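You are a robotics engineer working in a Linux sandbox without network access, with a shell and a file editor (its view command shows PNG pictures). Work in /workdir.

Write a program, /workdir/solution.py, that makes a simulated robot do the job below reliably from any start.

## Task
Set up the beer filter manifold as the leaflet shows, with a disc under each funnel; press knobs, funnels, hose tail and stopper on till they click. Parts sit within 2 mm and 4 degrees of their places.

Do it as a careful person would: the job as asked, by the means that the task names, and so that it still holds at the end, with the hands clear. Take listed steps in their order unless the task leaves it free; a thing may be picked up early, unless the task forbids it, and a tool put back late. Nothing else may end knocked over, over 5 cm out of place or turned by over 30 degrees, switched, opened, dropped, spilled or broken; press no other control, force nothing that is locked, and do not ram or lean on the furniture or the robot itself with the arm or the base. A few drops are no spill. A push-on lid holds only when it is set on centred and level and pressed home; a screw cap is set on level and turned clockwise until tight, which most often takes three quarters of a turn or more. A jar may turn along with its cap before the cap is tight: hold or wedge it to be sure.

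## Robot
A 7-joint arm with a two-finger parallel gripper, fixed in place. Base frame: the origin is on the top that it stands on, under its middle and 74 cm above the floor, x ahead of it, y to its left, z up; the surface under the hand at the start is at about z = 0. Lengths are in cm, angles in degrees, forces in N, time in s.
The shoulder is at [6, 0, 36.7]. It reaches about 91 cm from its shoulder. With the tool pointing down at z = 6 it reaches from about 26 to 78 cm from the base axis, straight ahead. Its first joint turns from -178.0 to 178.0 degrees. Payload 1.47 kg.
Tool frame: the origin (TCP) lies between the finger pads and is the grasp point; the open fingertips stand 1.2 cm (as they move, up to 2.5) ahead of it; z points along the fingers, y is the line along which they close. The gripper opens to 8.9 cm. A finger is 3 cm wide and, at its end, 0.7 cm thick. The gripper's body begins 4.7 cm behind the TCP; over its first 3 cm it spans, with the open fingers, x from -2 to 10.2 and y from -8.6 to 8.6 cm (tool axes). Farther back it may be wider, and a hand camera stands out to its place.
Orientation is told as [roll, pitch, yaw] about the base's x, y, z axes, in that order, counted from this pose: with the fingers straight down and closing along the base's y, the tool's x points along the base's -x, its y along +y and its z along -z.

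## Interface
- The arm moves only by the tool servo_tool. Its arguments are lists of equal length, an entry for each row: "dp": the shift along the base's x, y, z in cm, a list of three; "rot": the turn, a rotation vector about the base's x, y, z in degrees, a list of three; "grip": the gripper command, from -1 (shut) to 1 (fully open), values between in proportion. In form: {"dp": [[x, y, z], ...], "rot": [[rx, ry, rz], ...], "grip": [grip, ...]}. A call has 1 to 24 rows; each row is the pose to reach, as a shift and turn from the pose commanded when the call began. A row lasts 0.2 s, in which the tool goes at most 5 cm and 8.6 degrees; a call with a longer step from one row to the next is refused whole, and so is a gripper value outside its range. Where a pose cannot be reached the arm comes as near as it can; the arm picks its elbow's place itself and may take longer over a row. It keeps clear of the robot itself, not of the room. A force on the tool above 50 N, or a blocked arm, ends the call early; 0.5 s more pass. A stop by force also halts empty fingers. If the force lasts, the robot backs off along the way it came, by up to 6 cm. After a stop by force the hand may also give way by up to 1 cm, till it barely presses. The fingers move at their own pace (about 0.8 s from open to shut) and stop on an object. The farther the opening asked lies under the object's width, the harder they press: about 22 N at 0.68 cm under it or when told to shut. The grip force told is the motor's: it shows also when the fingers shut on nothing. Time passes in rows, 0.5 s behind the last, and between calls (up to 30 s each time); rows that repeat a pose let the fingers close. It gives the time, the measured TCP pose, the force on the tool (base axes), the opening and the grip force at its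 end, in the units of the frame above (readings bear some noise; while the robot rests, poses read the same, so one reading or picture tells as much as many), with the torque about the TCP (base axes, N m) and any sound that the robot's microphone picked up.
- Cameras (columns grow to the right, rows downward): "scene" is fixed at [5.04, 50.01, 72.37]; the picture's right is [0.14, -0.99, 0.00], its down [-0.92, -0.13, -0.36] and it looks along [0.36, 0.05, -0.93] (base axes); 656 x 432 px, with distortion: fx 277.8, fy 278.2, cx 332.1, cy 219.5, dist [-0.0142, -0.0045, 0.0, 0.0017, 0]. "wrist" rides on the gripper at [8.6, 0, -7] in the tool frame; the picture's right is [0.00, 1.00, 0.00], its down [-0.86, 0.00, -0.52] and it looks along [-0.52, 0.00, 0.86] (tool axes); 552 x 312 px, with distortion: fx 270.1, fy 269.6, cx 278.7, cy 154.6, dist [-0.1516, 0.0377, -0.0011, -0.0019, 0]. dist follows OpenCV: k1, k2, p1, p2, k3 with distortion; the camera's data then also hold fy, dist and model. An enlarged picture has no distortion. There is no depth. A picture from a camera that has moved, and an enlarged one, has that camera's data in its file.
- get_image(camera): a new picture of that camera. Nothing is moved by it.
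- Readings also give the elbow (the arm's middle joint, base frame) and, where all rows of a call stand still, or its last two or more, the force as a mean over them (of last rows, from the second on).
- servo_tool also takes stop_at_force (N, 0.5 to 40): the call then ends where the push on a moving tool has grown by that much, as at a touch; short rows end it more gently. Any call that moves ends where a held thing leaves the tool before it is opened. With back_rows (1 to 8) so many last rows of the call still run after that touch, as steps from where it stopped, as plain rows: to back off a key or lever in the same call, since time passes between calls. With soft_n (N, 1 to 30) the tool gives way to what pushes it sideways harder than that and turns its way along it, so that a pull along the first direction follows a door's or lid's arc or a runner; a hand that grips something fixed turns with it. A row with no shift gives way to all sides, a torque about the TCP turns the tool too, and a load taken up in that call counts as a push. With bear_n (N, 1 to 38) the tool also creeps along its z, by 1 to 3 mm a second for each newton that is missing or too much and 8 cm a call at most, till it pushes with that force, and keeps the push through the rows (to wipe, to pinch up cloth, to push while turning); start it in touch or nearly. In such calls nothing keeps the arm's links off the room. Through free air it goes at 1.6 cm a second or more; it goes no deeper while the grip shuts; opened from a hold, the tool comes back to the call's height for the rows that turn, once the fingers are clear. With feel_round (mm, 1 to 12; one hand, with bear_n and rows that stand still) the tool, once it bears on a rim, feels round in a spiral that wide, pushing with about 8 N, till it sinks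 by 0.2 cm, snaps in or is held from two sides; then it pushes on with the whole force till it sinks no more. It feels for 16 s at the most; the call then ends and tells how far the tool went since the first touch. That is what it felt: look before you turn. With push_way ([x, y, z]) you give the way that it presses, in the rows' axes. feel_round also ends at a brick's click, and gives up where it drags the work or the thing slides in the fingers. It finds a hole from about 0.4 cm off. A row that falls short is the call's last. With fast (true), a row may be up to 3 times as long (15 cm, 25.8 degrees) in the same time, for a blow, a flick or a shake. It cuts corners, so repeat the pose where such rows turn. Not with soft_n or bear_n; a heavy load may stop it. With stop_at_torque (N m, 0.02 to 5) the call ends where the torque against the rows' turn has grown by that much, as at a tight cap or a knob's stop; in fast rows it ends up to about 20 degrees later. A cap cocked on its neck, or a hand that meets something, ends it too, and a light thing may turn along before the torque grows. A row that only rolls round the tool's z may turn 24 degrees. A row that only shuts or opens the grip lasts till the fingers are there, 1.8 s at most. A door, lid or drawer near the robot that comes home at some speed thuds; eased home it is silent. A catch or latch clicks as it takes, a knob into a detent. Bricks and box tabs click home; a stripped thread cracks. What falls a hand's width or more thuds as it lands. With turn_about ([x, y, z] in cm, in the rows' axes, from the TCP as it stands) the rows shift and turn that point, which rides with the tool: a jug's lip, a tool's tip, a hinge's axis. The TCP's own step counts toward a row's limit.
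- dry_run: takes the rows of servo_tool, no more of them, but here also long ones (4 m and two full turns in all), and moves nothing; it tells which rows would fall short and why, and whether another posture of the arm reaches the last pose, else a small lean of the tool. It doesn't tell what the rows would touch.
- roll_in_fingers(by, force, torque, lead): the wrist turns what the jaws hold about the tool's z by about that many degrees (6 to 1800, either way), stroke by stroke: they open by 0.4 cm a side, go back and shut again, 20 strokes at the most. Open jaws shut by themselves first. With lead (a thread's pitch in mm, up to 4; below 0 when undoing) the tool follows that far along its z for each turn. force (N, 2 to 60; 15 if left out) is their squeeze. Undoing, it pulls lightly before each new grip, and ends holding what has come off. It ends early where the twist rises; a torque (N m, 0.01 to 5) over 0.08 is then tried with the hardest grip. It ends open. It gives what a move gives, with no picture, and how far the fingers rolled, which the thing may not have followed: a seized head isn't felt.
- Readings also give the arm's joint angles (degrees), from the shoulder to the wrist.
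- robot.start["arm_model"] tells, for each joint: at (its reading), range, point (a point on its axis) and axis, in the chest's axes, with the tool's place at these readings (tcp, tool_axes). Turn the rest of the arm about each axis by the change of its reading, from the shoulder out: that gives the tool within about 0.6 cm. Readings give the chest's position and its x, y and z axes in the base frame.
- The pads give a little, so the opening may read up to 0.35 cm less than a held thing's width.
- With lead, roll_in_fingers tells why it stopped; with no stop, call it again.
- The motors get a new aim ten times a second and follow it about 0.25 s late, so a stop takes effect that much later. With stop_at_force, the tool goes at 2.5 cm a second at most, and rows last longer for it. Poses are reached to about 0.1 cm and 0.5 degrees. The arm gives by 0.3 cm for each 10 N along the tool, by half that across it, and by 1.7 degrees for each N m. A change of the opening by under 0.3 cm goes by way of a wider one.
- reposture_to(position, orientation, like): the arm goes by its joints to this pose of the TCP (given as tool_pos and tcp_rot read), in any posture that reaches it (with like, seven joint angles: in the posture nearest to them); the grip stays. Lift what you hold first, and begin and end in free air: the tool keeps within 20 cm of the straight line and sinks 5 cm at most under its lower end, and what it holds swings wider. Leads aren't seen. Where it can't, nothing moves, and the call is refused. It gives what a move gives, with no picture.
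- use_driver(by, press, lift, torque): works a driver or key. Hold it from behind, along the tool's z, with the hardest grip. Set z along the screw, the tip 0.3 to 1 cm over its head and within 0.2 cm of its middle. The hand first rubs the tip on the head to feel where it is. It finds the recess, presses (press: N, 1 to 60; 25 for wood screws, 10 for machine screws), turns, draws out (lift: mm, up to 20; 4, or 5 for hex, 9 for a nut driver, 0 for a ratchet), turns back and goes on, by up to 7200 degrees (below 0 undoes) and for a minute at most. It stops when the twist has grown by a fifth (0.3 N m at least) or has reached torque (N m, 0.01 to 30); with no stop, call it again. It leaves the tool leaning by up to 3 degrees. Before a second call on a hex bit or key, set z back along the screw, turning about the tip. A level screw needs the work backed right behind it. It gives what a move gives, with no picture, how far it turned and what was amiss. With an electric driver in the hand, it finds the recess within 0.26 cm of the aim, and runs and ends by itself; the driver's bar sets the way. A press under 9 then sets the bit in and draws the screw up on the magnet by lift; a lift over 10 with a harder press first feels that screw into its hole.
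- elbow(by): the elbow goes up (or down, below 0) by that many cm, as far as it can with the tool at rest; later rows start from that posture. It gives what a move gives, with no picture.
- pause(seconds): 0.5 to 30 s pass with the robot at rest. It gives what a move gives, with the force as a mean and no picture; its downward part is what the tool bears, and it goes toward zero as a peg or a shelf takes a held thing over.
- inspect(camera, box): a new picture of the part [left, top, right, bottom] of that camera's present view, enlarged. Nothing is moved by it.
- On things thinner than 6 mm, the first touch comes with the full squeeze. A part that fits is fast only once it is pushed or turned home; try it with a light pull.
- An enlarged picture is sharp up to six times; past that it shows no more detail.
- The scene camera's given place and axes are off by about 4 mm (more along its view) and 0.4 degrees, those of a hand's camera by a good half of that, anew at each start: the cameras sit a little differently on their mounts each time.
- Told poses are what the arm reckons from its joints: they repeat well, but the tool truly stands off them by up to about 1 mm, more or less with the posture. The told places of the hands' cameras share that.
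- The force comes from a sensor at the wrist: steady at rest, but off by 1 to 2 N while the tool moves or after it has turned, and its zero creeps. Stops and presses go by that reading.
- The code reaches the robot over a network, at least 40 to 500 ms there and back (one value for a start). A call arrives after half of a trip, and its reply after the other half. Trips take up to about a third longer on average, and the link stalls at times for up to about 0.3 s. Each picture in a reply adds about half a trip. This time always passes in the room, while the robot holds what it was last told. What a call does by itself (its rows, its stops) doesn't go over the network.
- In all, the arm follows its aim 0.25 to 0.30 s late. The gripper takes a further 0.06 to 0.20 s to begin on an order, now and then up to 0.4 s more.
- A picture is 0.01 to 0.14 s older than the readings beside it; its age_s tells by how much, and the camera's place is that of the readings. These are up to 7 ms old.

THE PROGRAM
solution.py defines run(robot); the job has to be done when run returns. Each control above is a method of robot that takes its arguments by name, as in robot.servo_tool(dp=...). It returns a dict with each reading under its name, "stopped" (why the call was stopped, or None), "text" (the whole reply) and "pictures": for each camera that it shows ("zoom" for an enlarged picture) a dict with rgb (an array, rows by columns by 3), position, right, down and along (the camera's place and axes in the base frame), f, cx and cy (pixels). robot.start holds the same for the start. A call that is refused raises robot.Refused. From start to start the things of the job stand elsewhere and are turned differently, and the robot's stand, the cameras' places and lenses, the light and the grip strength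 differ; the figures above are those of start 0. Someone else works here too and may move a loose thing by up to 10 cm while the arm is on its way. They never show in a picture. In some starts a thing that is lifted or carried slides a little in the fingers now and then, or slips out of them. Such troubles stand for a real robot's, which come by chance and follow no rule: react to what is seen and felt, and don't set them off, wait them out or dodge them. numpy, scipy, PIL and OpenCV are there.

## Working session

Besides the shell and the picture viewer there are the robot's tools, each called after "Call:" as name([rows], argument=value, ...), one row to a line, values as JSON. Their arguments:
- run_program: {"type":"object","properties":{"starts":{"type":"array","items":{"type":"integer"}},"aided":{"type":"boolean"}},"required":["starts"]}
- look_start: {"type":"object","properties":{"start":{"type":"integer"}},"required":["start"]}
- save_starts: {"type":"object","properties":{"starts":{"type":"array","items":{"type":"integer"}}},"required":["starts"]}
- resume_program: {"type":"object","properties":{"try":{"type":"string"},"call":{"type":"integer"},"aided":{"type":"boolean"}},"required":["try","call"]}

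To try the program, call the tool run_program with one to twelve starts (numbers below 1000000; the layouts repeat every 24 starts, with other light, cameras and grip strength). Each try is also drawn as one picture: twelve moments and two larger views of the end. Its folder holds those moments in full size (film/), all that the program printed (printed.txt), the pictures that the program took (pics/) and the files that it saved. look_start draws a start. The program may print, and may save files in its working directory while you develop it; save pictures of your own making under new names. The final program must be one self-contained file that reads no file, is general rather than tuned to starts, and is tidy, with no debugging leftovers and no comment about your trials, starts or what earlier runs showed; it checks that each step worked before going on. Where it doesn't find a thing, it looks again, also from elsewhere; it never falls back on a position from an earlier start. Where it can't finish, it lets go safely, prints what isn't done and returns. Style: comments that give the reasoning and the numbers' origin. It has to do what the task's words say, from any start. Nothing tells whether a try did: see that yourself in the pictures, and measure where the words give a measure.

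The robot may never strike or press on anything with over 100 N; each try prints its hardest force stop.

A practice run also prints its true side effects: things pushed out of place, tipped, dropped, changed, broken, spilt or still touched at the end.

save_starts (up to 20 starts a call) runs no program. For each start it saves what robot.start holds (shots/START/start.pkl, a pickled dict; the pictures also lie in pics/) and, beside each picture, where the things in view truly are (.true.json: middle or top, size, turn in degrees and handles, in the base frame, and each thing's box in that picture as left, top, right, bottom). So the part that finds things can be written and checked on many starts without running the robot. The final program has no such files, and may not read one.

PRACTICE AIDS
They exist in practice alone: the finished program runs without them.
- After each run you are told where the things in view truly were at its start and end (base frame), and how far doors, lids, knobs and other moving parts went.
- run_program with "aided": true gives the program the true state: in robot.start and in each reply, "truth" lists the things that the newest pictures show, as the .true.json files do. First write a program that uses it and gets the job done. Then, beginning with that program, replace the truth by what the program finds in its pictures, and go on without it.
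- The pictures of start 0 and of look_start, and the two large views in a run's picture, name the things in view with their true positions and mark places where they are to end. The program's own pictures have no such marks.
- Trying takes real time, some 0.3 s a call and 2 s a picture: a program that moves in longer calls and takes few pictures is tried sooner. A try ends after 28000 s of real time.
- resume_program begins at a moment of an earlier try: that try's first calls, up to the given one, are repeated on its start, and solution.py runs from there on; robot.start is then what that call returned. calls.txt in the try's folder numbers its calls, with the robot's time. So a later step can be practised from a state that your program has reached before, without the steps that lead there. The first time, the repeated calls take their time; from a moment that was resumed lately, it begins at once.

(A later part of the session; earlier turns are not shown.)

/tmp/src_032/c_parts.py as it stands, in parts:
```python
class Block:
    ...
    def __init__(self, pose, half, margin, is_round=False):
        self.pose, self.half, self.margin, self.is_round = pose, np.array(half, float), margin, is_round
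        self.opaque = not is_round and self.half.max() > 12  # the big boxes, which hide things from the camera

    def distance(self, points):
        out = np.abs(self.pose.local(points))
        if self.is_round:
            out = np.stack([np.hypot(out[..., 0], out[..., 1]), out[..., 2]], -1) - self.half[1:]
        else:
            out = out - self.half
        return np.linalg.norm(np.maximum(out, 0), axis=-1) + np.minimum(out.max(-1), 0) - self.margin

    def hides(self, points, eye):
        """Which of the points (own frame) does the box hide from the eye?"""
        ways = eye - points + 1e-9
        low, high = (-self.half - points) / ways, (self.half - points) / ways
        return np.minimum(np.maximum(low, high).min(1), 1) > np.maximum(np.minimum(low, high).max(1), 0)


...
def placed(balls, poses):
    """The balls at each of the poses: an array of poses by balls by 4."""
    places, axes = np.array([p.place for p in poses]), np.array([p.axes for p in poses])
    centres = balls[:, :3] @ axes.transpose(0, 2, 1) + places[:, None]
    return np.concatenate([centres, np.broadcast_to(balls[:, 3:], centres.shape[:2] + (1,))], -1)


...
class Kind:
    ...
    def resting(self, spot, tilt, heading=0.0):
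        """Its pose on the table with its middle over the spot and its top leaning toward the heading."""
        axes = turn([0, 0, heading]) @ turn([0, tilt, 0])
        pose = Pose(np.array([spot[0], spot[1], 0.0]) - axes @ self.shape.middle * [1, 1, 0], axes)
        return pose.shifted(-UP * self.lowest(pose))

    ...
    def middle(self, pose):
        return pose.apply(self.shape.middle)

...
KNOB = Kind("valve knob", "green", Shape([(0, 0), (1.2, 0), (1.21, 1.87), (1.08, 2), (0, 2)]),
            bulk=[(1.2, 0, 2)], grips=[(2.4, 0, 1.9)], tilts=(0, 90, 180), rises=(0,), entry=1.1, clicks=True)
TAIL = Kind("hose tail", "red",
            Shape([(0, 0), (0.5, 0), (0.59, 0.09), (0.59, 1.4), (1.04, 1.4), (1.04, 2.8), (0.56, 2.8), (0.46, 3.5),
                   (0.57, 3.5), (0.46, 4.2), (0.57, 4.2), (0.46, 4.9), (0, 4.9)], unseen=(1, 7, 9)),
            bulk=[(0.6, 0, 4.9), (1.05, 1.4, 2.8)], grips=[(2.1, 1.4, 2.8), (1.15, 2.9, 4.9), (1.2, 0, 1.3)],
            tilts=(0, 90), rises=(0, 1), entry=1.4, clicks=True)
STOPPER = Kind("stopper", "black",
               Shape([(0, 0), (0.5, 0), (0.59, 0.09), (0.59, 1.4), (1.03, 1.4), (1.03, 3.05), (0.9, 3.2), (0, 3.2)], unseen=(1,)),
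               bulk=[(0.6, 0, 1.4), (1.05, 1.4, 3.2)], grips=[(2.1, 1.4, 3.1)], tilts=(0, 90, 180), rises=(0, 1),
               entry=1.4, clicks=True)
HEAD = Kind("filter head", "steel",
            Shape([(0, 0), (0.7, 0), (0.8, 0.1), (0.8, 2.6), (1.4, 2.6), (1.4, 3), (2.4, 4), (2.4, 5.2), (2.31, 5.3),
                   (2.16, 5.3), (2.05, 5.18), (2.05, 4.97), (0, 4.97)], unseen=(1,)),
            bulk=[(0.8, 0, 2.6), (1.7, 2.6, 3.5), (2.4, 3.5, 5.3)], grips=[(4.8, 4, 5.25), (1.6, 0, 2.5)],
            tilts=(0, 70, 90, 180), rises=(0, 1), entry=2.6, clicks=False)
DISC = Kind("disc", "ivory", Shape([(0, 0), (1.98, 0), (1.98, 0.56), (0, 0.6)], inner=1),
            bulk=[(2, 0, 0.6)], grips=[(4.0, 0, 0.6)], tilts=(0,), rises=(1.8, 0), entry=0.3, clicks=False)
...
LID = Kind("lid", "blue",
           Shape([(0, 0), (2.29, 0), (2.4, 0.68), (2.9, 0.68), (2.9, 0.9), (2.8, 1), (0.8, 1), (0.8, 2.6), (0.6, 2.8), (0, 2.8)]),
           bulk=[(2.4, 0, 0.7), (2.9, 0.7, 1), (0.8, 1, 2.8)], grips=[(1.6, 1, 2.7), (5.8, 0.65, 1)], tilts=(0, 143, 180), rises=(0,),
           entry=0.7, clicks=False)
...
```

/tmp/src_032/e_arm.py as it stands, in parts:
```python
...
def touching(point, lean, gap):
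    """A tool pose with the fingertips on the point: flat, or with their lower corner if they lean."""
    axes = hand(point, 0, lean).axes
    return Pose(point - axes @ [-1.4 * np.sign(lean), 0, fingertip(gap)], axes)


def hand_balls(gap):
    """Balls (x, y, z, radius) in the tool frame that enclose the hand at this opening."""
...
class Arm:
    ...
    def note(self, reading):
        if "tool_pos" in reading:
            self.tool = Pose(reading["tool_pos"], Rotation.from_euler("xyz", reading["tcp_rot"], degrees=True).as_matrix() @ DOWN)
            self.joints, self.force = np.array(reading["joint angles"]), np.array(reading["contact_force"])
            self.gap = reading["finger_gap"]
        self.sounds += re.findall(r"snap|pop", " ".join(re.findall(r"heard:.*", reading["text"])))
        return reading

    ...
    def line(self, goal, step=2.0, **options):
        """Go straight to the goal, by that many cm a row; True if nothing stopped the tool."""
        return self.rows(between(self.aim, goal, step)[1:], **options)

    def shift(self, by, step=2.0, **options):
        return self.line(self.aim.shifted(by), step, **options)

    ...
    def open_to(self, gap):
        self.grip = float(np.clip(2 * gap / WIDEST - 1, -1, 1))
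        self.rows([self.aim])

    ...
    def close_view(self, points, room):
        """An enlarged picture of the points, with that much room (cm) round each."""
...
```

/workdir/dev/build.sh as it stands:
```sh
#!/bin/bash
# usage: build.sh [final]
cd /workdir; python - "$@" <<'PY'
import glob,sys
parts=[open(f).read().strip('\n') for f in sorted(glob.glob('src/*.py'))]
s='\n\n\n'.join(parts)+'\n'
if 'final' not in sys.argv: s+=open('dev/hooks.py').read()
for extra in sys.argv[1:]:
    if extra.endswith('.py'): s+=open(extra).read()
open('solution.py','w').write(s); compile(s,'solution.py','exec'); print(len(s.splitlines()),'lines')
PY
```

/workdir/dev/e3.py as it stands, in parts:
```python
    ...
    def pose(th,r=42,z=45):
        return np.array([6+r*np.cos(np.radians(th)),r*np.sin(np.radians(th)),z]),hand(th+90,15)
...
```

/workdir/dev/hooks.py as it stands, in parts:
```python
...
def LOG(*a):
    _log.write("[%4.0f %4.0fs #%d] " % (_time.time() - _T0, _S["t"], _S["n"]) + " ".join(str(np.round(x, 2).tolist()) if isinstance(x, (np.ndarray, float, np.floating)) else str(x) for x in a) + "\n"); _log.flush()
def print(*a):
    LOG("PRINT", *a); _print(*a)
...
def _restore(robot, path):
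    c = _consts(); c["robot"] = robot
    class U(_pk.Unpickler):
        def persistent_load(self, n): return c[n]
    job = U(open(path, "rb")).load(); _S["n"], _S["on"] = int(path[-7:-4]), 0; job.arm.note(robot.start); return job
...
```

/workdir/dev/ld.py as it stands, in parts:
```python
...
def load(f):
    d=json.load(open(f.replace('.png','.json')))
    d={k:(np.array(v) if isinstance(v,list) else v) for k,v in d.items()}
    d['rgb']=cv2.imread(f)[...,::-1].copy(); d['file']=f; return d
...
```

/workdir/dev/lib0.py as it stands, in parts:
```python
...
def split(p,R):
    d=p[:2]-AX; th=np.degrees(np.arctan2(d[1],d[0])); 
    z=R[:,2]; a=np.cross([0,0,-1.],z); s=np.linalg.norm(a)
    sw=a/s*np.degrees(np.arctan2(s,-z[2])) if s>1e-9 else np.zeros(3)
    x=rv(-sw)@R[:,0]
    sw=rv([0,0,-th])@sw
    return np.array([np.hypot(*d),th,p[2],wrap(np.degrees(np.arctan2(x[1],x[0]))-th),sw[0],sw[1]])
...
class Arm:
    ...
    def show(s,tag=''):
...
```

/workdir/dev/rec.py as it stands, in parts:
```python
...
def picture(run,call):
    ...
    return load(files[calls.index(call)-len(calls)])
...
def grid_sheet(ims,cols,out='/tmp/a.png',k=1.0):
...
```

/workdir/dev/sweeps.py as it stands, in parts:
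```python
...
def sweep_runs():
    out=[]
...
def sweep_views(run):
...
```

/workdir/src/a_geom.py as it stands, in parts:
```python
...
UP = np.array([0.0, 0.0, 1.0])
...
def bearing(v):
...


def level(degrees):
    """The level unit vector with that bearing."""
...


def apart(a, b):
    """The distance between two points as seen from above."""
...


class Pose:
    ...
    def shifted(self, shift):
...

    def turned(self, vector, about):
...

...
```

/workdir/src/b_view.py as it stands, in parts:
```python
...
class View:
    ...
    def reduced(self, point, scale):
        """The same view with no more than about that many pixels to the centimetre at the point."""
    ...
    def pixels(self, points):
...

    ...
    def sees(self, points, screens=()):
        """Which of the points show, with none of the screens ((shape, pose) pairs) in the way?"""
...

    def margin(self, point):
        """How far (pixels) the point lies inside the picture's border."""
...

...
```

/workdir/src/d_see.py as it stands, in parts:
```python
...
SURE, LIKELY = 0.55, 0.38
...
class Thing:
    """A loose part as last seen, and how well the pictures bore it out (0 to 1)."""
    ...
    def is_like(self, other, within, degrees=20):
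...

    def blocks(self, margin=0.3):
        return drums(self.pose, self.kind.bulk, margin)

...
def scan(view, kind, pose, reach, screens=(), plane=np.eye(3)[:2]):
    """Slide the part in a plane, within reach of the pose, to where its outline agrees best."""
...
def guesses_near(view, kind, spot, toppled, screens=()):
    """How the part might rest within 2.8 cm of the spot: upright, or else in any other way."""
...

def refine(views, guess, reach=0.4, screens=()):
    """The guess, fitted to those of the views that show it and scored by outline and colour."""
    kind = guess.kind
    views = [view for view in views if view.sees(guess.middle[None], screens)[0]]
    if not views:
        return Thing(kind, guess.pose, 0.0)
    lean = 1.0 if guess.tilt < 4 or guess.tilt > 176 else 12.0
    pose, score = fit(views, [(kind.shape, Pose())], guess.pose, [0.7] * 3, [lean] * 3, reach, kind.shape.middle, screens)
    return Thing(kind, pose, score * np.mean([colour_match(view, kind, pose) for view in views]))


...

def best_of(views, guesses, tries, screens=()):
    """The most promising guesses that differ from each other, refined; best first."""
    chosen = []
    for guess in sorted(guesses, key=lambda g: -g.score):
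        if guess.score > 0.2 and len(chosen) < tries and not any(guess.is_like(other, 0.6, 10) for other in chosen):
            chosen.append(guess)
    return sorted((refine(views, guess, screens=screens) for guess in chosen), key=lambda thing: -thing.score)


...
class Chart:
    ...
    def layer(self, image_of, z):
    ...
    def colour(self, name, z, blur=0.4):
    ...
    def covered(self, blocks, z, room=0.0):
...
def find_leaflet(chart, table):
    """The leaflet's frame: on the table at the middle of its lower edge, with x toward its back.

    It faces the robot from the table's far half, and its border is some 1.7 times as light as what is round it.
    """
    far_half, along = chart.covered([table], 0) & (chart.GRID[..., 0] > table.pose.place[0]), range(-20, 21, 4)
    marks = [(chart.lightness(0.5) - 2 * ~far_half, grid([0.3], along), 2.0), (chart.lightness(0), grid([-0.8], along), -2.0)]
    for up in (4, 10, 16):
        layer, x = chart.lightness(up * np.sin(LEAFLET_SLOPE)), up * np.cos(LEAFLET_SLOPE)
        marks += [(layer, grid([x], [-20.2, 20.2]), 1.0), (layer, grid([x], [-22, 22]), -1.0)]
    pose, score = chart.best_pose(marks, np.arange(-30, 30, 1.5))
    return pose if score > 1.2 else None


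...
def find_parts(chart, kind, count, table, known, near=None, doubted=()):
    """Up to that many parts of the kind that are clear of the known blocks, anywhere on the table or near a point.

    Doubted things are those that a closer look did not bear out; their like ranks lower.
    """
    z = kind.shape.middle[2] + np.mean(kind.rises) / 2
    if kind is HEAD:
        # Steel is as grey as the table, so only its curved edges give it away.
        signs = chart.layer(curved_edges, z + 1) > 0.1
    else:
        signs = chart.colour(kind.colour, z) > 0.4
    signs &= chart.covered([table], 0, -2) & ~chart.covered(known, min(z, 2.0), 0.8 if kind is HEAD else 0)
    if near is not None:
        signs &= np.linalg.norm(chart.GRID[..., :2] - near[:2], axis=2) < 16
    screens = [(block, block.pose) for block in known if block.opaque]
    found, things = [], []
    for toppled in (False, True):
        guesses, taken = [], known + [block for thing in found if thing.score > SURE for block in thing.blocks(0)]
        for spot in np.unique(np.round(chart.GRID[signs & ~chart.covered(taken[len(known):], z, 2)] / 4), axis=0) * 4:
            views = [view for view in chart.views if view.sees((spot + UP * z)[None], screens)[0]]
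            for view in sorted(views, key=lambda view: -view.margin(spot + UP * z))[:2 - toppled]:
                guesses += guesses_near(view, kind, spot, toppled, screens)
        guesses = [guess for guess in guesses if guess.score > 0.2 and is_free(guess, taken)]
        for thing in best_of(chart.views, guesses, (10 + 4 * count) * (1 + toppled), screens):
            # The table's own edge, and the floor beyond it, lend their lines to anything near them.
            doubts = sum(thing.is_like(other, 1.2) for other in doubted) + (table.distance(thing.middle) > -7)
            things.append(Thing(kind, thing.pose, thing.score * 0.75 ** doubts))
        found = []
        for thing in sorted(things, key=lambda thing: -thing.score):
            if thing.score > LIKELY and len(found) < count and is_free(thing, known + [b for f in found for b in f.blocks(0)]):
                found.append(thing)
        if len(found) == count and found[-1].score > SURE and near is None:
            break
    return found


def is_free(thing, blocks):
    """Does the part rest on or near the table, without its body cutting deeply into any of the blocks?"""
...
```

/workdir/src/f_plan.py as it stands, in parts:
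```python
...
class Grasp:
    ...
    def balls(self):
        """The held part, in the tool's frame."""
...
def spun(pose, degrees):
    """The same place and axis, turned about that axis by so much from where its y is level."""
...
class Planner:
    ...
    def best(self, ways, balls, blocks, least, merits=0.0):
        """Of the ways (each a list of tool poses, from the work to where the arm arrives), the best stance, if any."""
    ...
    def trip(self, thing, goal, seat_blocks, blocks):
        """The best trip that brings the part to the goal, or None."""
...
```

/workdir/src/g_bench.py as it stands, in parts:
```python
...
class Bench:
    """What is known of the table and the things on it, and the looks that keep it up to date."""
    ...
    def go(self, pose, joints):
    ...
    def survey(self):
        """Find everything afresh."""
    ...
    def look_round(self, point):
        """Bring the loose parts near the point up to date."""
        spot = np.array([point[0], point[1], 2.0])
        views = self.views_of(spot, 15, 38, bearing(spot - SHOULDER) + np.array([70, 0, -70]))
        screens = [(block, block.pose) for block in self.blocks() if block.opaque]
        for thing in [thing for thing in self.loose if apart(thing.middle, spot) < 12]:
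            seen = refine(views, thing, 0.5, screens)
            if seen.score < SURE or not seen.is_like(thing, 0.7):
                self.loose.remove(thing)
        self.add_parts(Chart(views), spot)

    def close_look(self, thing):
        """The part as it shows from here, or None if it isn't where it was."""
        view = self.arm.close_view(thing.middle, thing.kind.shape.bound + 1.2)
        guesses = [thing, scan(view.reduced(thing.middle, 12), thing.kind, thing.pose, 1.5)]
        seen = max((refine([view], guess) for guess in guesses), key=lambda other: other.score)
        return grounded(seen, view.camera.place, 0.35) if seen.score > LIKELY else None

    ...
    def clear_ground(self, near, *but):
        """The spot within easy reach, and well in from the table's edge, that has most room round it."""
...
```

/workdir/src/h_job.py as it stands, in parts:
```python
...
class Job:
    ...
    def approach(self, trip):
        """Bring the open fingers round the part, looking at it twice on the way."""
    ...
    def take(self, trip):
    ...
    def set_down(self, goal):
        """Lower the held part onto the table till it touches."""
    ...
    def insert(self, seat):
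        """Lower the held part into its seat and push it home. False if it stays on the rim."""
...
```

```bash
cd /workdir && python - <<'PY'
import sys; sys.path.insert(0,'dev'); from sub import sub
sub('d_see.py',("return pose if score > 1.2 else None","return pose if score > 2 else None"))
PY
cat > dev/x10.py <<'PY'
def TRUTH(arm, near):
    arm.note(arm.robot.get_image(camera="scene")); t = min(_S["truth"], key=lambda t: apart(t["centre"], near)); return t["name"], t["centre"], t.get("tilt")
def experiment(robot):
    job = _restore(robot, "/workdir/runs/033_start33/state074.pkl"); arm, bench = job.arm, job.bench
    gap = 6.5
    def drag(thing, r, force, out=True):
        way = level(bearing(bench.clear_ground(thing.middle, thing) - thing.middle))
        top = placed(thing.kind.balls(), [spun(thing.pose, 0)])[0][:, 2].max() + 0.3
        point = np.array([*thing.middle[:2], top]) + r * way
        tools = [touching(point, 0, gap).turned(UP * (bearing(way) + s), point) for s in (90, -90)]
        tools = [t.shifted(-way * (gap / 2 + 0.35)) for t in tools]
        st = job.planner.best([[t, t.shifted(4 * UP)] for t in tools], hand_balls(gap), bench.blocks(thing), 0.0)
        if st is None: LOG("no stance"); return
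        arm.open_to(gap); bench.go(st.arrival, st.joints); a = TRUTH(arm, thing.middle)
        ok = arm.line(st.tool.shifted(-0.5 * UP), 0.3, stop_at_force=3); z = arm.tool.place[2] - st.tool.place[2]; f = arm.force
        arm.shift(4 * way, 0.3, bear_n=force); f2 = arm.force; dz = arm.tool.place[2] - st.tool.place[2]
        arm.shift(5 * UP, 1.0); b = TRUTH(arm, thing.middle + 2 * way)
        LOG("DRAG", thing.kind.name, r, force, ok, z, f, f2, dz, "moved", (np.array(b[1]) - a[1]) @ way, (np.array(b[1]) - a[1]) @ np.cross(UP, way), b[0], b[2])
        bench.loose.remove(thing); bench.loose.append(Thing(thing.kind, thing.pose.shifted((np.array(b[1]) - a[1]) * [1, 1, 0]), 1))
    def of(kind): return [t for t in bench.loose if t.kind is kind]
    for t, r, f in zip(of(KNOB), (0, 0.9, 0.9), (3, 3, 6)): drag(t, r, f)
    drag(of(LID)[0], 0, 3)
    d = of(DISC)[0]; spot = bench.clear_ground(d.middle, d); trip = job.planner.trip(d, DISC.resting(spot, 0), [], bench.blocks(d))
    job.approach(trip); job.take(trip); job.set_down(trip.goal); drag(bench.loose[-1], 1.6, 3)
PY
grep -n "look none" -B12 runs/033_start33/log.txt | cut -c1-150 | head -20; ls runs/033_start33/*.pkl | head -4; dev/build.sh dev/x10.py
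```

```text
5-[  88  100s #77]   seat True 0.76 d [-0.0, -0.01]
6-[  90  104s #81]   look 0.92 d [-0.03, 0.05, 0.0] tilt 0.0 low 0.0 along% -0.03
7-[  93  108s #84]   look 0.87 d [0.01, -0.0, 0.0] tilt 0.0 low -0.0 along% -0.05
8-[  99  118s #90]   took err [0.01, 0.01, 0.03] gap 2.36 F [0.0, -0.2, -0.3]
9-[ 103  123s #92]   carry True len 18.02 of 17.03 s 5.4 calls 2 dj 11.5
10-[ 103  123s #93]   unmoved True 0.75 if moved [0.22, 0.01, 0.1]
11-[ 104  123s #94]   load 0.89 d [0.07, 0.02, -0.01] turn [-0.08, 0.07, -0.0]
12-[ 110  131s #100]   insert True [-0.01, 0.0, -0.03] F [-0.14, 0.29, 0.7] ['snap']
13-[ 113  134s #103]   check valve knob True 0.88 dz 0.05 off 0.06 tilt 0.25 views 1
14-[ 114  134s #103] PLAN valve knob [48.94, 36.62, 0.0] t0 -> middle valve a0 w2.4 tip [0.0, 0.25] gaps 2.71 0.81
15-[ 116  138s #106]   seat True 0.75 d [-0.04, -0.01]
16-[ 120  145s #111]   look 0.91 d [0.0, 0.12, 0.0] tilt 0.0 low 0.0 along% -0.2
17:[ 123  149s #114]   look none
runs/033_start33/state001.pkl
runs/033_start33/state074.pkl
runs/033_start33/state103.pkl
runs/033_start33/state115.pkl
1951 lines
```

Call:
resume_program(try="033_start33", call=74, aided=true)

```text
start 33: the program ran to its end; ended at 195 s after 61 calls; force stops 0; side effects: none; picture: runs/035_start33/film.png
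truly, at the start (base frame, cm): filter manifold middle [28.7, 16.9, 4.1], turned -87.0 degrees; filter head middle [36.4, -37.0, 2.7], turned 126.0 degrees; sintered disc middle [31.2, -11.6, 2.1], turned -92.0 degrees; funnel lid middle [50.9, 46.0, 1.4], turned 167.0 degrees; filter head middle [8.1, -28.2, 2.7], turned 95.0 degrees; sintered disc middle [30.9, -19.6, 2.1], turned -92.0 degrees; funnel lid middle [44.1, 20.8, 1.4], turned 112.0 degrees; filter head middle [55.8, -18.1, 2.7], turned -82.0 degrees; sintered disc middle [30.6, -27.5, 2.1], turned -92.0 degrees; funnel lid middle [36.9, 62.6, 1.4], turned 131.0 degrees; filter funnel middle [35.1, 44.9, 3.4], turned 139.0 degrees; valve knob middle [48.9, 36.8, 1.0], turned 172.0 degrees; filter funnel middle [9.2, 39.3, 3.4], turned -39.0 degrees; valve knob middle [34.9, 54.1, 1.0], turned 157.0 degrees; filter funnel middle [14.9, 60.0, 3.4], turned 19.0 degrees; valve knob middle [39.5, 30.6, 1.0], turned -112.0 degrees
truly, at the end (base frame, cm): filter manifold middle [28.7, 16.9, 4.1], turned -87.0 degrees; filter head middle [36.4, -37.0, 2.7], turned 126.0 degrees; sintered disc middle [31.2, -11.6, 2.1], turned -92.0 degrees; funnel lid middle [47.3, 46.2, 1.4], turned 167.0 degrees; filter head middle [8.1, -28.2, 2.7], turned 95.0 degrees; sintered disc middle [49.1, -31.3, 0.3], turned -88.0 degrees; funnel lid middle [44.1, 20.8, 1.4], turned 112.0 degrees; filter head middle [55.8, -18.1, 2.7], turned -82.0 degrees; sintered disc middle [30.6, -27.5, 2.1], turned -92.0 degrees; funnel lid middle [36.9, 62.6, 1.4], turned 131.0 degrees; filter funnel middle [25.6, 50.7, 3.4], turned 142.0 degrees; valve knob middle [48.9, 36.8, 1.0], turned 172.0 degrees; filter funnel middle [9.2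, 39.3, 3.4], turned -39.0 degrees; valve knob middle [34.7, 54.0, 1.0], turned 156.0 degrees; filter funnel middle [14.9, 60.0, 3.4], turned 19.0 degrees; valve knob middle [39.8, 29.8, 1.0], turned -121.0 degrees
```

```bash
cd /workdir && grep -E "DRAG|Trace|Error|no stance|STOP" runs/035_start33/log.txt | cut -c1-250
```

```text
[  40   96s #74] no stance
[  49  112s #83] DRAG valve knob 0.9 3 False 0.03 [0.0, -0.3, 0.3] [0.3, -0.1, -0.3] -1.16 moved -0.77 0.38 valve knob 0
[  59  127s #93] DRAG valve knob 0.9 6 False 0.05 [-0.2, 0.2, 0.7] [1.5, 0.9, 5.4] -0.34 moved 3.76 -0.24 filter funnel 0
[  68  142s #102] DRAG lid 0 3 False 0.04 [0.3, 0.3, 0.5] [0.8, -0.3, 2.1] -0.09 moved 3.61 -0.0 funnel lid 0
[  97  195s #134] DRAG disc 1.6 3 False 0.05 [-0.3, 0.0, 0.9] [1.5, -0.5, 2.7] -0.56 moved 0.8 -0.08 sintered disc 0
```

```bash
cd /workdir && python - <<'PY'
import sys; sys.path.insert(0,'dev'); from sub import sub
sub('c_parts.py',
('''        self.opaque = not is_round and self.half.max() > 12  # the big boxes, which hide things from the camera
''',''),
('''        """Which of the points (own frame) does the box hide from the eye?"""
        ways = eye - points + 1e-9
        low, high = (-self.half - points) / ways, (self.half - points) / ways
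        return np.minimum(np.maximum(low, high).min(1), 1) > np.maximum(np.minimum(low, high).max(1), 0)
''','''        """Which of the points (own frame) does the block hide from the eye?"""
        ways = eye - points + 1e-9
        enter, leave = np.sort([(-self.half - points) / ways, (self.half - points) / ways], axis=0)
        if self.is_round:
            flat = (ways[:, :2] ** 2).sum(1)
            nearest = -(points * ways)[:, :2].sum(1) / flat
            chord = np.sqrt(np.maximum(nearest ** 2 + (self.half[0] ** 2 - (points[:, :2] ** 2).sum(1)) / flat, 0))
            enter[:, 0], leave[:, 0] = nearest - chord, nearest + chord
        return np.minimum(leave.min(1), 1) > np.maximum(enter.max(1), 0)


def screens_near(blocks, point):
    """The blocks that may hide what is round the point, as the camera looks down at 40 degrees or more."""
    return [(block, block.pose) for block in blocks
            if block.distance(point) < 2 + 1.2 * (block.pose.place[2] + np.abs(block.pose.axes[2]) @ block.half)]
'''))
sub('d_see.py',
('''    def blocks(self, margin=0.3):''','''    def shows_in(self, view, screens):
        return view.sees((self.middle + 0.4 * UP)[None], screens)[0]

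    def blocks(self, margin=0.3):'''),
('''def refine(views, guess, reach=0.4, screens=()):
    """The guess, fitted to those of the views that show it and scored by outline and colour."""
    kind = guess.kind
    views = [view for view in views if view.sees(guess.middle[None], screens)[0]]
''','''def refine(views, guess, blocks, reach=0.4):
    """The guess, fitted to those of the views that show it among the blocks, and scored by outline and colour."""
    kind, screens = guess.kind, screens_near(blocks, guess.middle)
    views = [view for view in views if guess.shows_in(view, screens)]
'''),
("def best_of(views, guesses, tries, screens=()):","def best_of(views, guesses, tries, blocks):"),
("refine(views, guess, screens=screens) for","refine(views, guess, blocks) for"),
('''    z = kind.shape.middle[2] + np.mean(kind.rises) / 2
    if kind is HEAD:
        # Steel is as grey as the table, so only its curved edges give it away.
        signs = chart.layer(curved_edges, z + 1) > 0.1
    else:
        signs = chart.colour(kind.colour, z) > 0.4
    signs &= chart.covered([table], 0, -2) & ~chart.covered(known, min(z, 2.0), 0.8 if kind is HEAD else 0)
    if near is not None:
        signs &= np.linalg.norm(chart.GRID[..., :2] - near[:2], axis=2) < 16
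    screens = [(block, block.pose) for block in known if block.opaque]
    found, things = [], []
    for toppled in (False, True):
        guesses, taken = [], known + [block for thing in found if thing.score > SURE for block in thing.blocks(0)]
        for spot in np.unique(np.round(chart.GRID[signs & ~chart.covered(taken[len(known):], z, 2)] / 4), axis=0) * 4:
            views = [view for view in chart.views if view.sees((spot + UP * z)[None], screens)[0]]
            for view in sorted(views, key=lambda view: -view.margin(spot + UP * z))[:2 - toppled]:
                guesses += guesses_near(view, kind, spot, toppled, screens)
        guesses = [guess for guess in guesses if guess.score > 0.2 and is_free(guess, taken)]
        for thing in best_of(chart.views, guesses, (10 + 4 * count) * (1 + toppled), screens):
''','''    z = kind.shape.middle[2] + np.mean(kind.rises) / 2
    # Steel is as grey as the table, so only its curved edges give it away.
    signs = 4 * chart.layer(curved_edges, z + 1) if kind is HEAD else chart.colour(kind.colour, z)
    signs *= chart.covered([table], 0, -1) & ~chart.covered(known, min(z, 1.5), 0.8 if kind is HEAD else 0)
    if near is not None:
        signs *= np.linalg.norm(chart.GRID[..., :2] - near[:2], axis=2) < 16
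    found, things = [], []
    # The last rounds are for a part that most of the views don't show.
    for least, toppled in itertools.product((0.4, 0.17), (False, True)):
        guesses, taken = [], known + [block for thing in found if thing.score > SURE for block in thing.blocks(0)]
        points = chart.GRID[(signs > least) & ~chart.covered(taken[len(known):], z, 2)]
        squares = np.round(points / 4) * 4
        for spot in np.unique(squares, axis=0):
            here, screens = (squares == spot).all(1), screens_near(known, spot)
            shown = {view: view.sees(points[here] + UP * z, screens).mean() for view in chart.views if view.margin(spot) > 0}
            for view in sorted(filter(shown.get, shown), key=lambda view: -view.margin(spot) - 400 * shown[view])[:2 - toppled]:
                guesses += guesses_near(view, kind, spot, toppled, screens)
        guesses = [guess for guess in guesses if guess.score > 0.2 and is_free(guess, taken)]
        for thing in best_of(chart.views, guesses, (10 + 4 * count) * (1 + toppled), known):
'''),
("        if len(found) == count and found[-1].score > SURE and near is None:","        if len(found) == count and found[-1].score > SURE and (toppled or near is None):"))
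sub('g_bench.py',
('''        screens = [(block, block.pose) for block in self.blocks() if block.opaque]
''',''),
("seen = refine(views, thing, 0.5, screens)","seen = refine(views, thing, self.blocks(thing), 0.5)"),
('''        view = self.arm.close_view(thing.middle, thing.kind.shape.bound + 1.2)
        guesses = [thing, scan(view.reduced(thing.middle, 12), thing.kind, thing.pose, 1.5)]
        seen = max((refine([view], guess) for guess in guesses), key=lambda other: other.score)
''','''        view, blocks = self.arm.close_view(thing.middle, thing.kind.shape.bound + 1.2), self.blocks(thing)
        screens = screens_near(blocks, thing.middle)
        if not thing.shows_in(view, screens):
            return thing
        guesses = [thing, scan(view.reduced(thing.middle, 12), thing.kind, thing.pose, 1.5, screens)]
        seen = max((refine([view], guess, blocks) for guess in guesses), key=lambda other: other.score)
'''))
PY
cat > dev/t41.py <<'PY'
"""survey perception on all recorded sweeps, against the truth of the layout"""
import time,json
exec(open('/workdir/dev/sweeps.py').read())
class FakeArm: pass
runs=sweep_runs(); part=int(sys.argv[1]); runs=[r for r in runs if len(sys.argv)<3 or any(a in r for a in sys.argv[2:])]
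for run in runs[part::2]:
    rig,V=sweep_views(run); arm=FakeArm(); arm.rig=rig; b=Bench(arm,None); b.sweep=lambda:V; b.views_of=lambda *a,**k:[]
    t0=time.time(); b.survey(); s=int(run.split('start')[1])
    T=[]
    for f in glob.glob('/workdir/shots/%d/pics/*.true.json'%s):
        j=json.load(open(f)); T+=j if isinstance(j,list) else j.get('things',[])
    odd=[]
    for t in b.loose:
        d=min([np.linalg.norm(t.middle-x['centre']) for x in T if x['name'].endswith(t.kind.name)] or [0])
        if d>0.7 and t.kind not in (TAIL,STOPPER) or t.score<0.6 or t.tilt>4: odd.append('%s%s:%.2f t%d d%.1f'%(t.kind.name[-4:],t.middle.round().astype(int).tolist(),t.score,t.tilt,d))
    print(run[-11:],len(b.loose),'racks',(len(b.fixtures)-7)/2,'%.0fs'%(time.time()-t0),odd,flush=True)
PY
(OMP_NUM_THREADS=1 python dev/t41.py 0 > /tmp/o0.txt 2>&1 & OMP_NUM_THREADS=1 python dev/t41.py 1 > /tmp/o1.txt 2>&1; wait); cat /tmp/o0.txt /tmp/o1.txt
```

```text
Still running in the background as job /tmp/bash_jobs.1000/68e329c870b1 (pid 7317).
```

```bash
cat /tmp/bash_jobs.1000/68e329c870b1/stdout | cut -c1-250; cd /workdir; grep -h "found" runs/032_start2*/log.txt runs/033_start3*/log.txt | cut -c1-22 | head
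```

```text
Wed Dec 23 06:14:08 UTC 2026
/011_start1 17 racks 2.0 22s []
011_start11 17 racks 2.0 16s []
/011_start3 17 racks 2.0 80s ['head[23, -41, 2]:0.66 t75 d0.3']
/011_start5 17 racks 2.0 18s []
/011_start7 17 racks 2.0 21s ['tail[53, -12, 1]:0.65 t89 d0.0']
/011_start9 17 racks 2.0 17s []
/016_start3 17 racks 2.0 80s ['head[23, -41, 2]:0.63 t75 d0.3']
/016_start7 17 racks 2.0 22s ['tail[53, -12, 1]:0.65 t89 d0.0']
/021_start4 17 racks 2.0 66s ['head[27, -13, 2]:0.72 t70 d0.2']
/021_start8 17 racks 2.0 18s []
023_start11 17 racks 2.0 18s []
/023_start9 17 racks 2.0 19s []
032_start25 17 racks 2.0 19s []
032_start27 17 racks 2.0 162s ['head[44, -42, 4]:0.44 t0 d0.0']
033_start31 17 racks 2.0 18s ['tail[53, -12, 1]:0.64 t90 d0.0']
033_start33 17 racks 2.0 17s []
011_start10 17 racks 2.0 22s ['head[45, -41, 4]:0.81 t0 d1.0']
/011_start2 17 racks 2.0 18s []
/011_start4 17 racks 2.0 73s ['head[27, -13, 2]:0.69 t70 d0.2']
/011_start6 17 racks 2.0 20s ['tail[32, -28, 1]:0.64 t87 d0.0']
/011_start8 17 racks 2.0 19s []
/016_start2 17 racks 2.0 18s []
/016_start6 17 racks 2.0 17s ['tail[32, -28, 1]:0.64 t86 d0.0']
/021_start1 17 racks 2.0 20s []
/021_start5 17 racks 2.0 19s []
023_start10 17 racks 2.0 21s ['head[45, -41, 4]:0.82 t0 d1.0']
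023_start29 17 racks 2.0 18s []
032_start24 17 racks 2.0 19s []
032_start26 17 racks 2.0 19s []
033_start30 17 racks 2.0 20s ['tail[32, -29, 1]:0.68 t86 d0.0']
033_start32 17 racks 2.0 18s []
[  91   96s #72]   fou
[ 449  513s #373]   fo
[ 518  594s #439]   fo
[ 595  672s #505]   fo
[ 666  756s #571]   fo
[ 733  842s #637]   fo
[ 790  924s #703]   fo
[  85   98s #72]   fou
[ 269  285s #215]   fo
[ 340  365s #279]   fo
```

```bash
cd /workdir; grep -h "found" runs/032_start27/log.txt | head -1 | tr ' ' '\n' | grep -A2 head | tr '\n' ' '; cat > /tmp/t.py <<'PY'
exec(open('/workdir/dev/sweeps.py').read())
class FakeArm: pass
_b=best_of
def best_of(views,guesses,tries,blocks):
    r=_b(views,guesses,tries,blocks)
    if guesses and guesses[0].kind is HEAD:
        print(len(guesses),[(t.middle.round().astype(int).tolist(),round(t.tilt),round(float(t.score),2)) for t in r[:8]])
        print('   near',sorted([(round(float(g.score),2),round(g.tilt),g.middle.round(1).tolist()) for g in guesses if apart(g.middle,(23,-41))<4],reverse=True)[:5], 'rank', sum(g.score>max([0]+[g.score for g in guesses if apart(g.middle,(23,-41))<4]) for g in guesses))
    return r
rig,V=sweep_views('/workdir/runs/032_start27'); arm=FakeArm(); arm.rig=rig; b=Bench(arm,None); b.sweep=lambda:V; b.views_of=lambda *a,**k:[]
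b.survey(); print([(x.pose.place.round(1),x.half) for x in b.fixtures[4:8]])
p=np.array([23,-41,2.]); ims=[]
for v in sorted(V,key=lambda v:-v.margin(p))[:4]:
    x,y=v.pixels(p).astype(int); ims.append(cv2.resize(cv2.getRectSubPix(np.ascontiguousarray(v.picture['rgb'][...,::-1]),(184,104),(float(x),float(y))),None,fx=3,fy=3))
grid_sheet(ims,2)
PY
OMP_NUM_THREADS=1 python /tmp/t.py
```

```text
head[27.5, -69.3, 0.0]:0.72 head[18.8, -68.3, 0.0]:0.72 head[20.9, -40.2, 1.3]:0.57t75 418 [([28, -69, 3], 0, 0.73), ([19, -68, 3], 0, 0.72), ([27, -69, 3], 0, 0.71), ([19, -68, 3], 0, 0.7), ([34, -55, 3], 0, 0.46), ([44, -42, 3], 0, 0.44), ([44, -43, 2], 0, 0.44), ([34, -47, 3], 0, 0.34)]
   near [(0.44, 0, [25.8, -42.5, 3.6]), (0.44, 0, [25.8, -42.6, 2.6]), (0.43, 0, [25.8, -42.7, 3.6]), (0.43, 0, [25.8, -42.8, 2.6]), (0.42, 0, [25.9, -42.8, 2.6])] rank 35
2891 [([28, -73, 2], 67, 0.44), ([28, -73, 2], 66, 0.42), ([28, -73, 2], 69, 0.42), ([30, -66, 2], 66, 0.39), ([30, -66, 2], 70, 0.36), ([28, -72, 3], 180, 0.34), ([55, 29, 2], 180, 0.34), ([29, -33, 2], 91, 0.33)]
   near [(0.43, 90, [22.5, -41.7, 2.4]), (0.37, 70, [23.2, -41.5, 1.8]), (0.36, 180, [26.1, -43.1, 2.6]), (0.36, 70, [22.7, -41.5, 1.8]), (0.36, 70, [22.7, -41.7, 1.8])] rank 16
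472 [([34, -55, 3], 0, 0.46), ([44, -42, 3], 0, 0.44), ([44, -43, 2], 0, 0.44), ([34, -47, 3], 0, 0.34), ([44, -50, 2], 0, 0.33), ([34, -55, 4], 0, 0.32), ([48, 22, 2], 0, 0.24), ([48, 22, 4], 0, 0.24)]
   near [(0.44, 0, [25.8, -42.5, 3.6]), (0.44, 0, [25.8, -42.6, 2.6]), (0.43, 0, [25.8, -42.7, 3.6]), (0.43, 0, [25.8, -42.8, 2.6]), (0.42, 0, [25.9, -42.8, 2.6])] rank 27
3073 [([28, -73, 2], 67, 0.44), ([28, -73, 2], 66, 0.42), ([28, -73, 2], 69, 0.42), ([30, -66, 2], 66, 0.39), ([30, -66, 2], 70, 0.36), ([28, -72, 3], 180, 0.34), ([55, 29, 2], 180, 0.34), ([29, -33, 2], 91, 0.33)]
   near [(0.43, 90, [22.5, -41.7, 2.4]), (0.37, 70, [23.2, -41.5, 1.8]), (0.36, 180, [26.1, -43.1, 2.6]), (0.36, 70, [22.7, -41.5, 1.8]), (0.36, 70, [22.7, -41.7, 1.8])] rank 17
[(array([ 16.4, -47.2,   1.8]), array([10.8 ,  1.95,  1.8 ])), (array([ 16.4, -47.2,   0.2]), array([10.8 ,  3.2 ,  0.25])), (array([ 44.4, -46.8,   1.2]), array([5.6 , 1.95, 1.2 ])), (array([ 44.4, -46.8,   0.2]), array([5.6 , 3.2 , 0.25]))]
```

View /tmp/a.png

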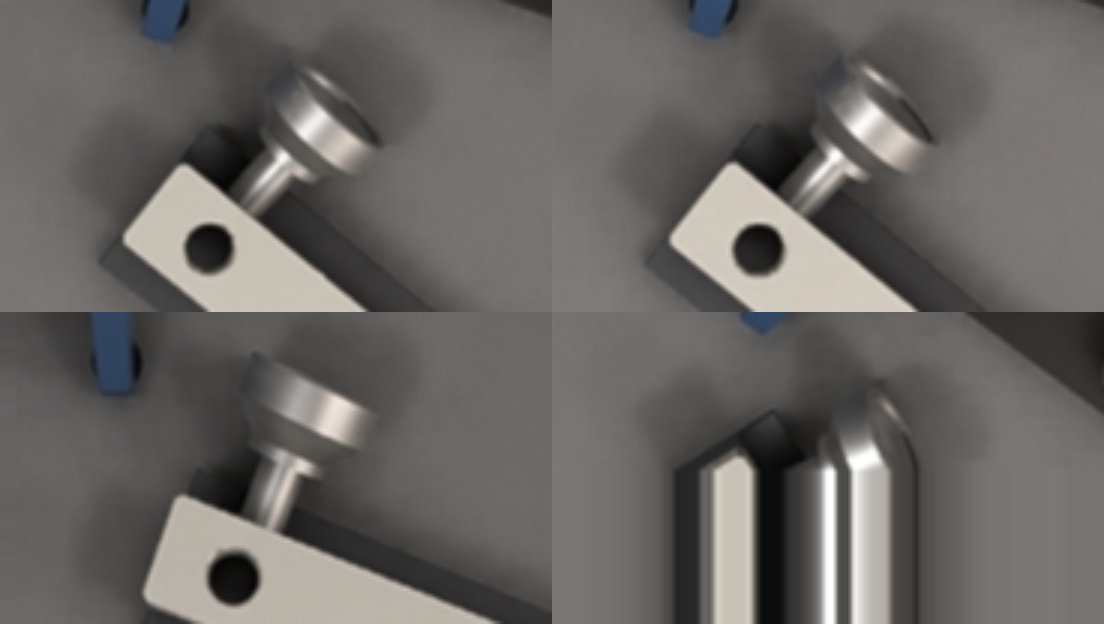

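```bash
cd /workdir; python - <<'PY'
import sys; sys.path.insert(0,'dev'); from sub import sub
sub('d_see.py',
("here, screens = (squares == spot).all(1), screens_near(known, spot)","here, screens = (squares == spot).all(1), screens_near(taken, spot)"),
("(10 + 4 * count) * (1 + toppled), known):","(10 + 4 * count) * (1 + 2 * toppled), taken):"),
('''        if guess.score > 0.2 and len(chosen) < tries and not any(guess.is_like(other, 0.6, 10) for other in chosen):
            chosen.append(guess)
''','''        rivals = [other for other in chosen if guess.is_like(other, 2, 181)]
        if len(rivals) < 5 and not any(guess.is_like(other, 0.6, 10) for other in rivals):
            chosen.append(guess)
        if len(chosen) == tries:
            break
'''))
PY
time OMP_NUM_THREADS=1 python /tmp/t.py
```

```text
418 [([28, -69, 3], 0, 0.73), ([19, -68, 3], 0, 0.72), ([27, -69, 3], 0, 0.71), ([19, -68, 3], 0, 0.7), ([34, -55, 3], 0, 0.46), ([44, -42, 3], 0, 0.44), ([44, -43, 2], 0, 0.44), ([34, -47, 3], 0, 0.34)]
   near [(0.44, 0, [25.8, -42.5, 3.6]), (0.44, 0, [25.8, -42.6, 2.6]), (0.43, 0, [25.8, -42.7, 3.6]), (0.43, 0, [25.8, -42.8, 2.6]), (0.42, 0, [25.9, -42.8, 2.6])] rank 35
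2891 [([23, -41, 2], 75, 0.59), ([29, -66, 2], 68, 0.42), ([30, -66, 2], 66, 0.39), ([29, -66, 2], 69, 0.37), ([30, -66, 2], 71, 0.36), ([30, -66, 2], 70, 0.36), ([20, -65, 3], 180, 0.34), ([55, 29, 2], 180, 0.34)]
   near [(0.43, 90, [22.5, -41.7, 2.4]), (0.37, 70, [23.2, -41.5, 1.8]), (0.36, 180, [26.1, -43.1, 2.6]), (0.36, 70, [22.7, -41.5, 1.8]), (0.36, 70, [22.7, -41.7, 1.8])] rank 13
[(array([ 16.4, -47.2,   1.8]), array([10.8 ,  1.95,  1.8 ])), (array([ 16.4, -47.2,   0.2]), array([10.8 ,  3.2 ,  0.25])), (array([ 44.4, -46.8,   1.2]), array([5.6 , 1.95, 1.2 ])), (array([ 44.4, -46.8,   0.2]), array([5.6 , 3.2 , 0.25]))]
real	1m30.139s
user	1m29.308s
sys	0m1.371s
```

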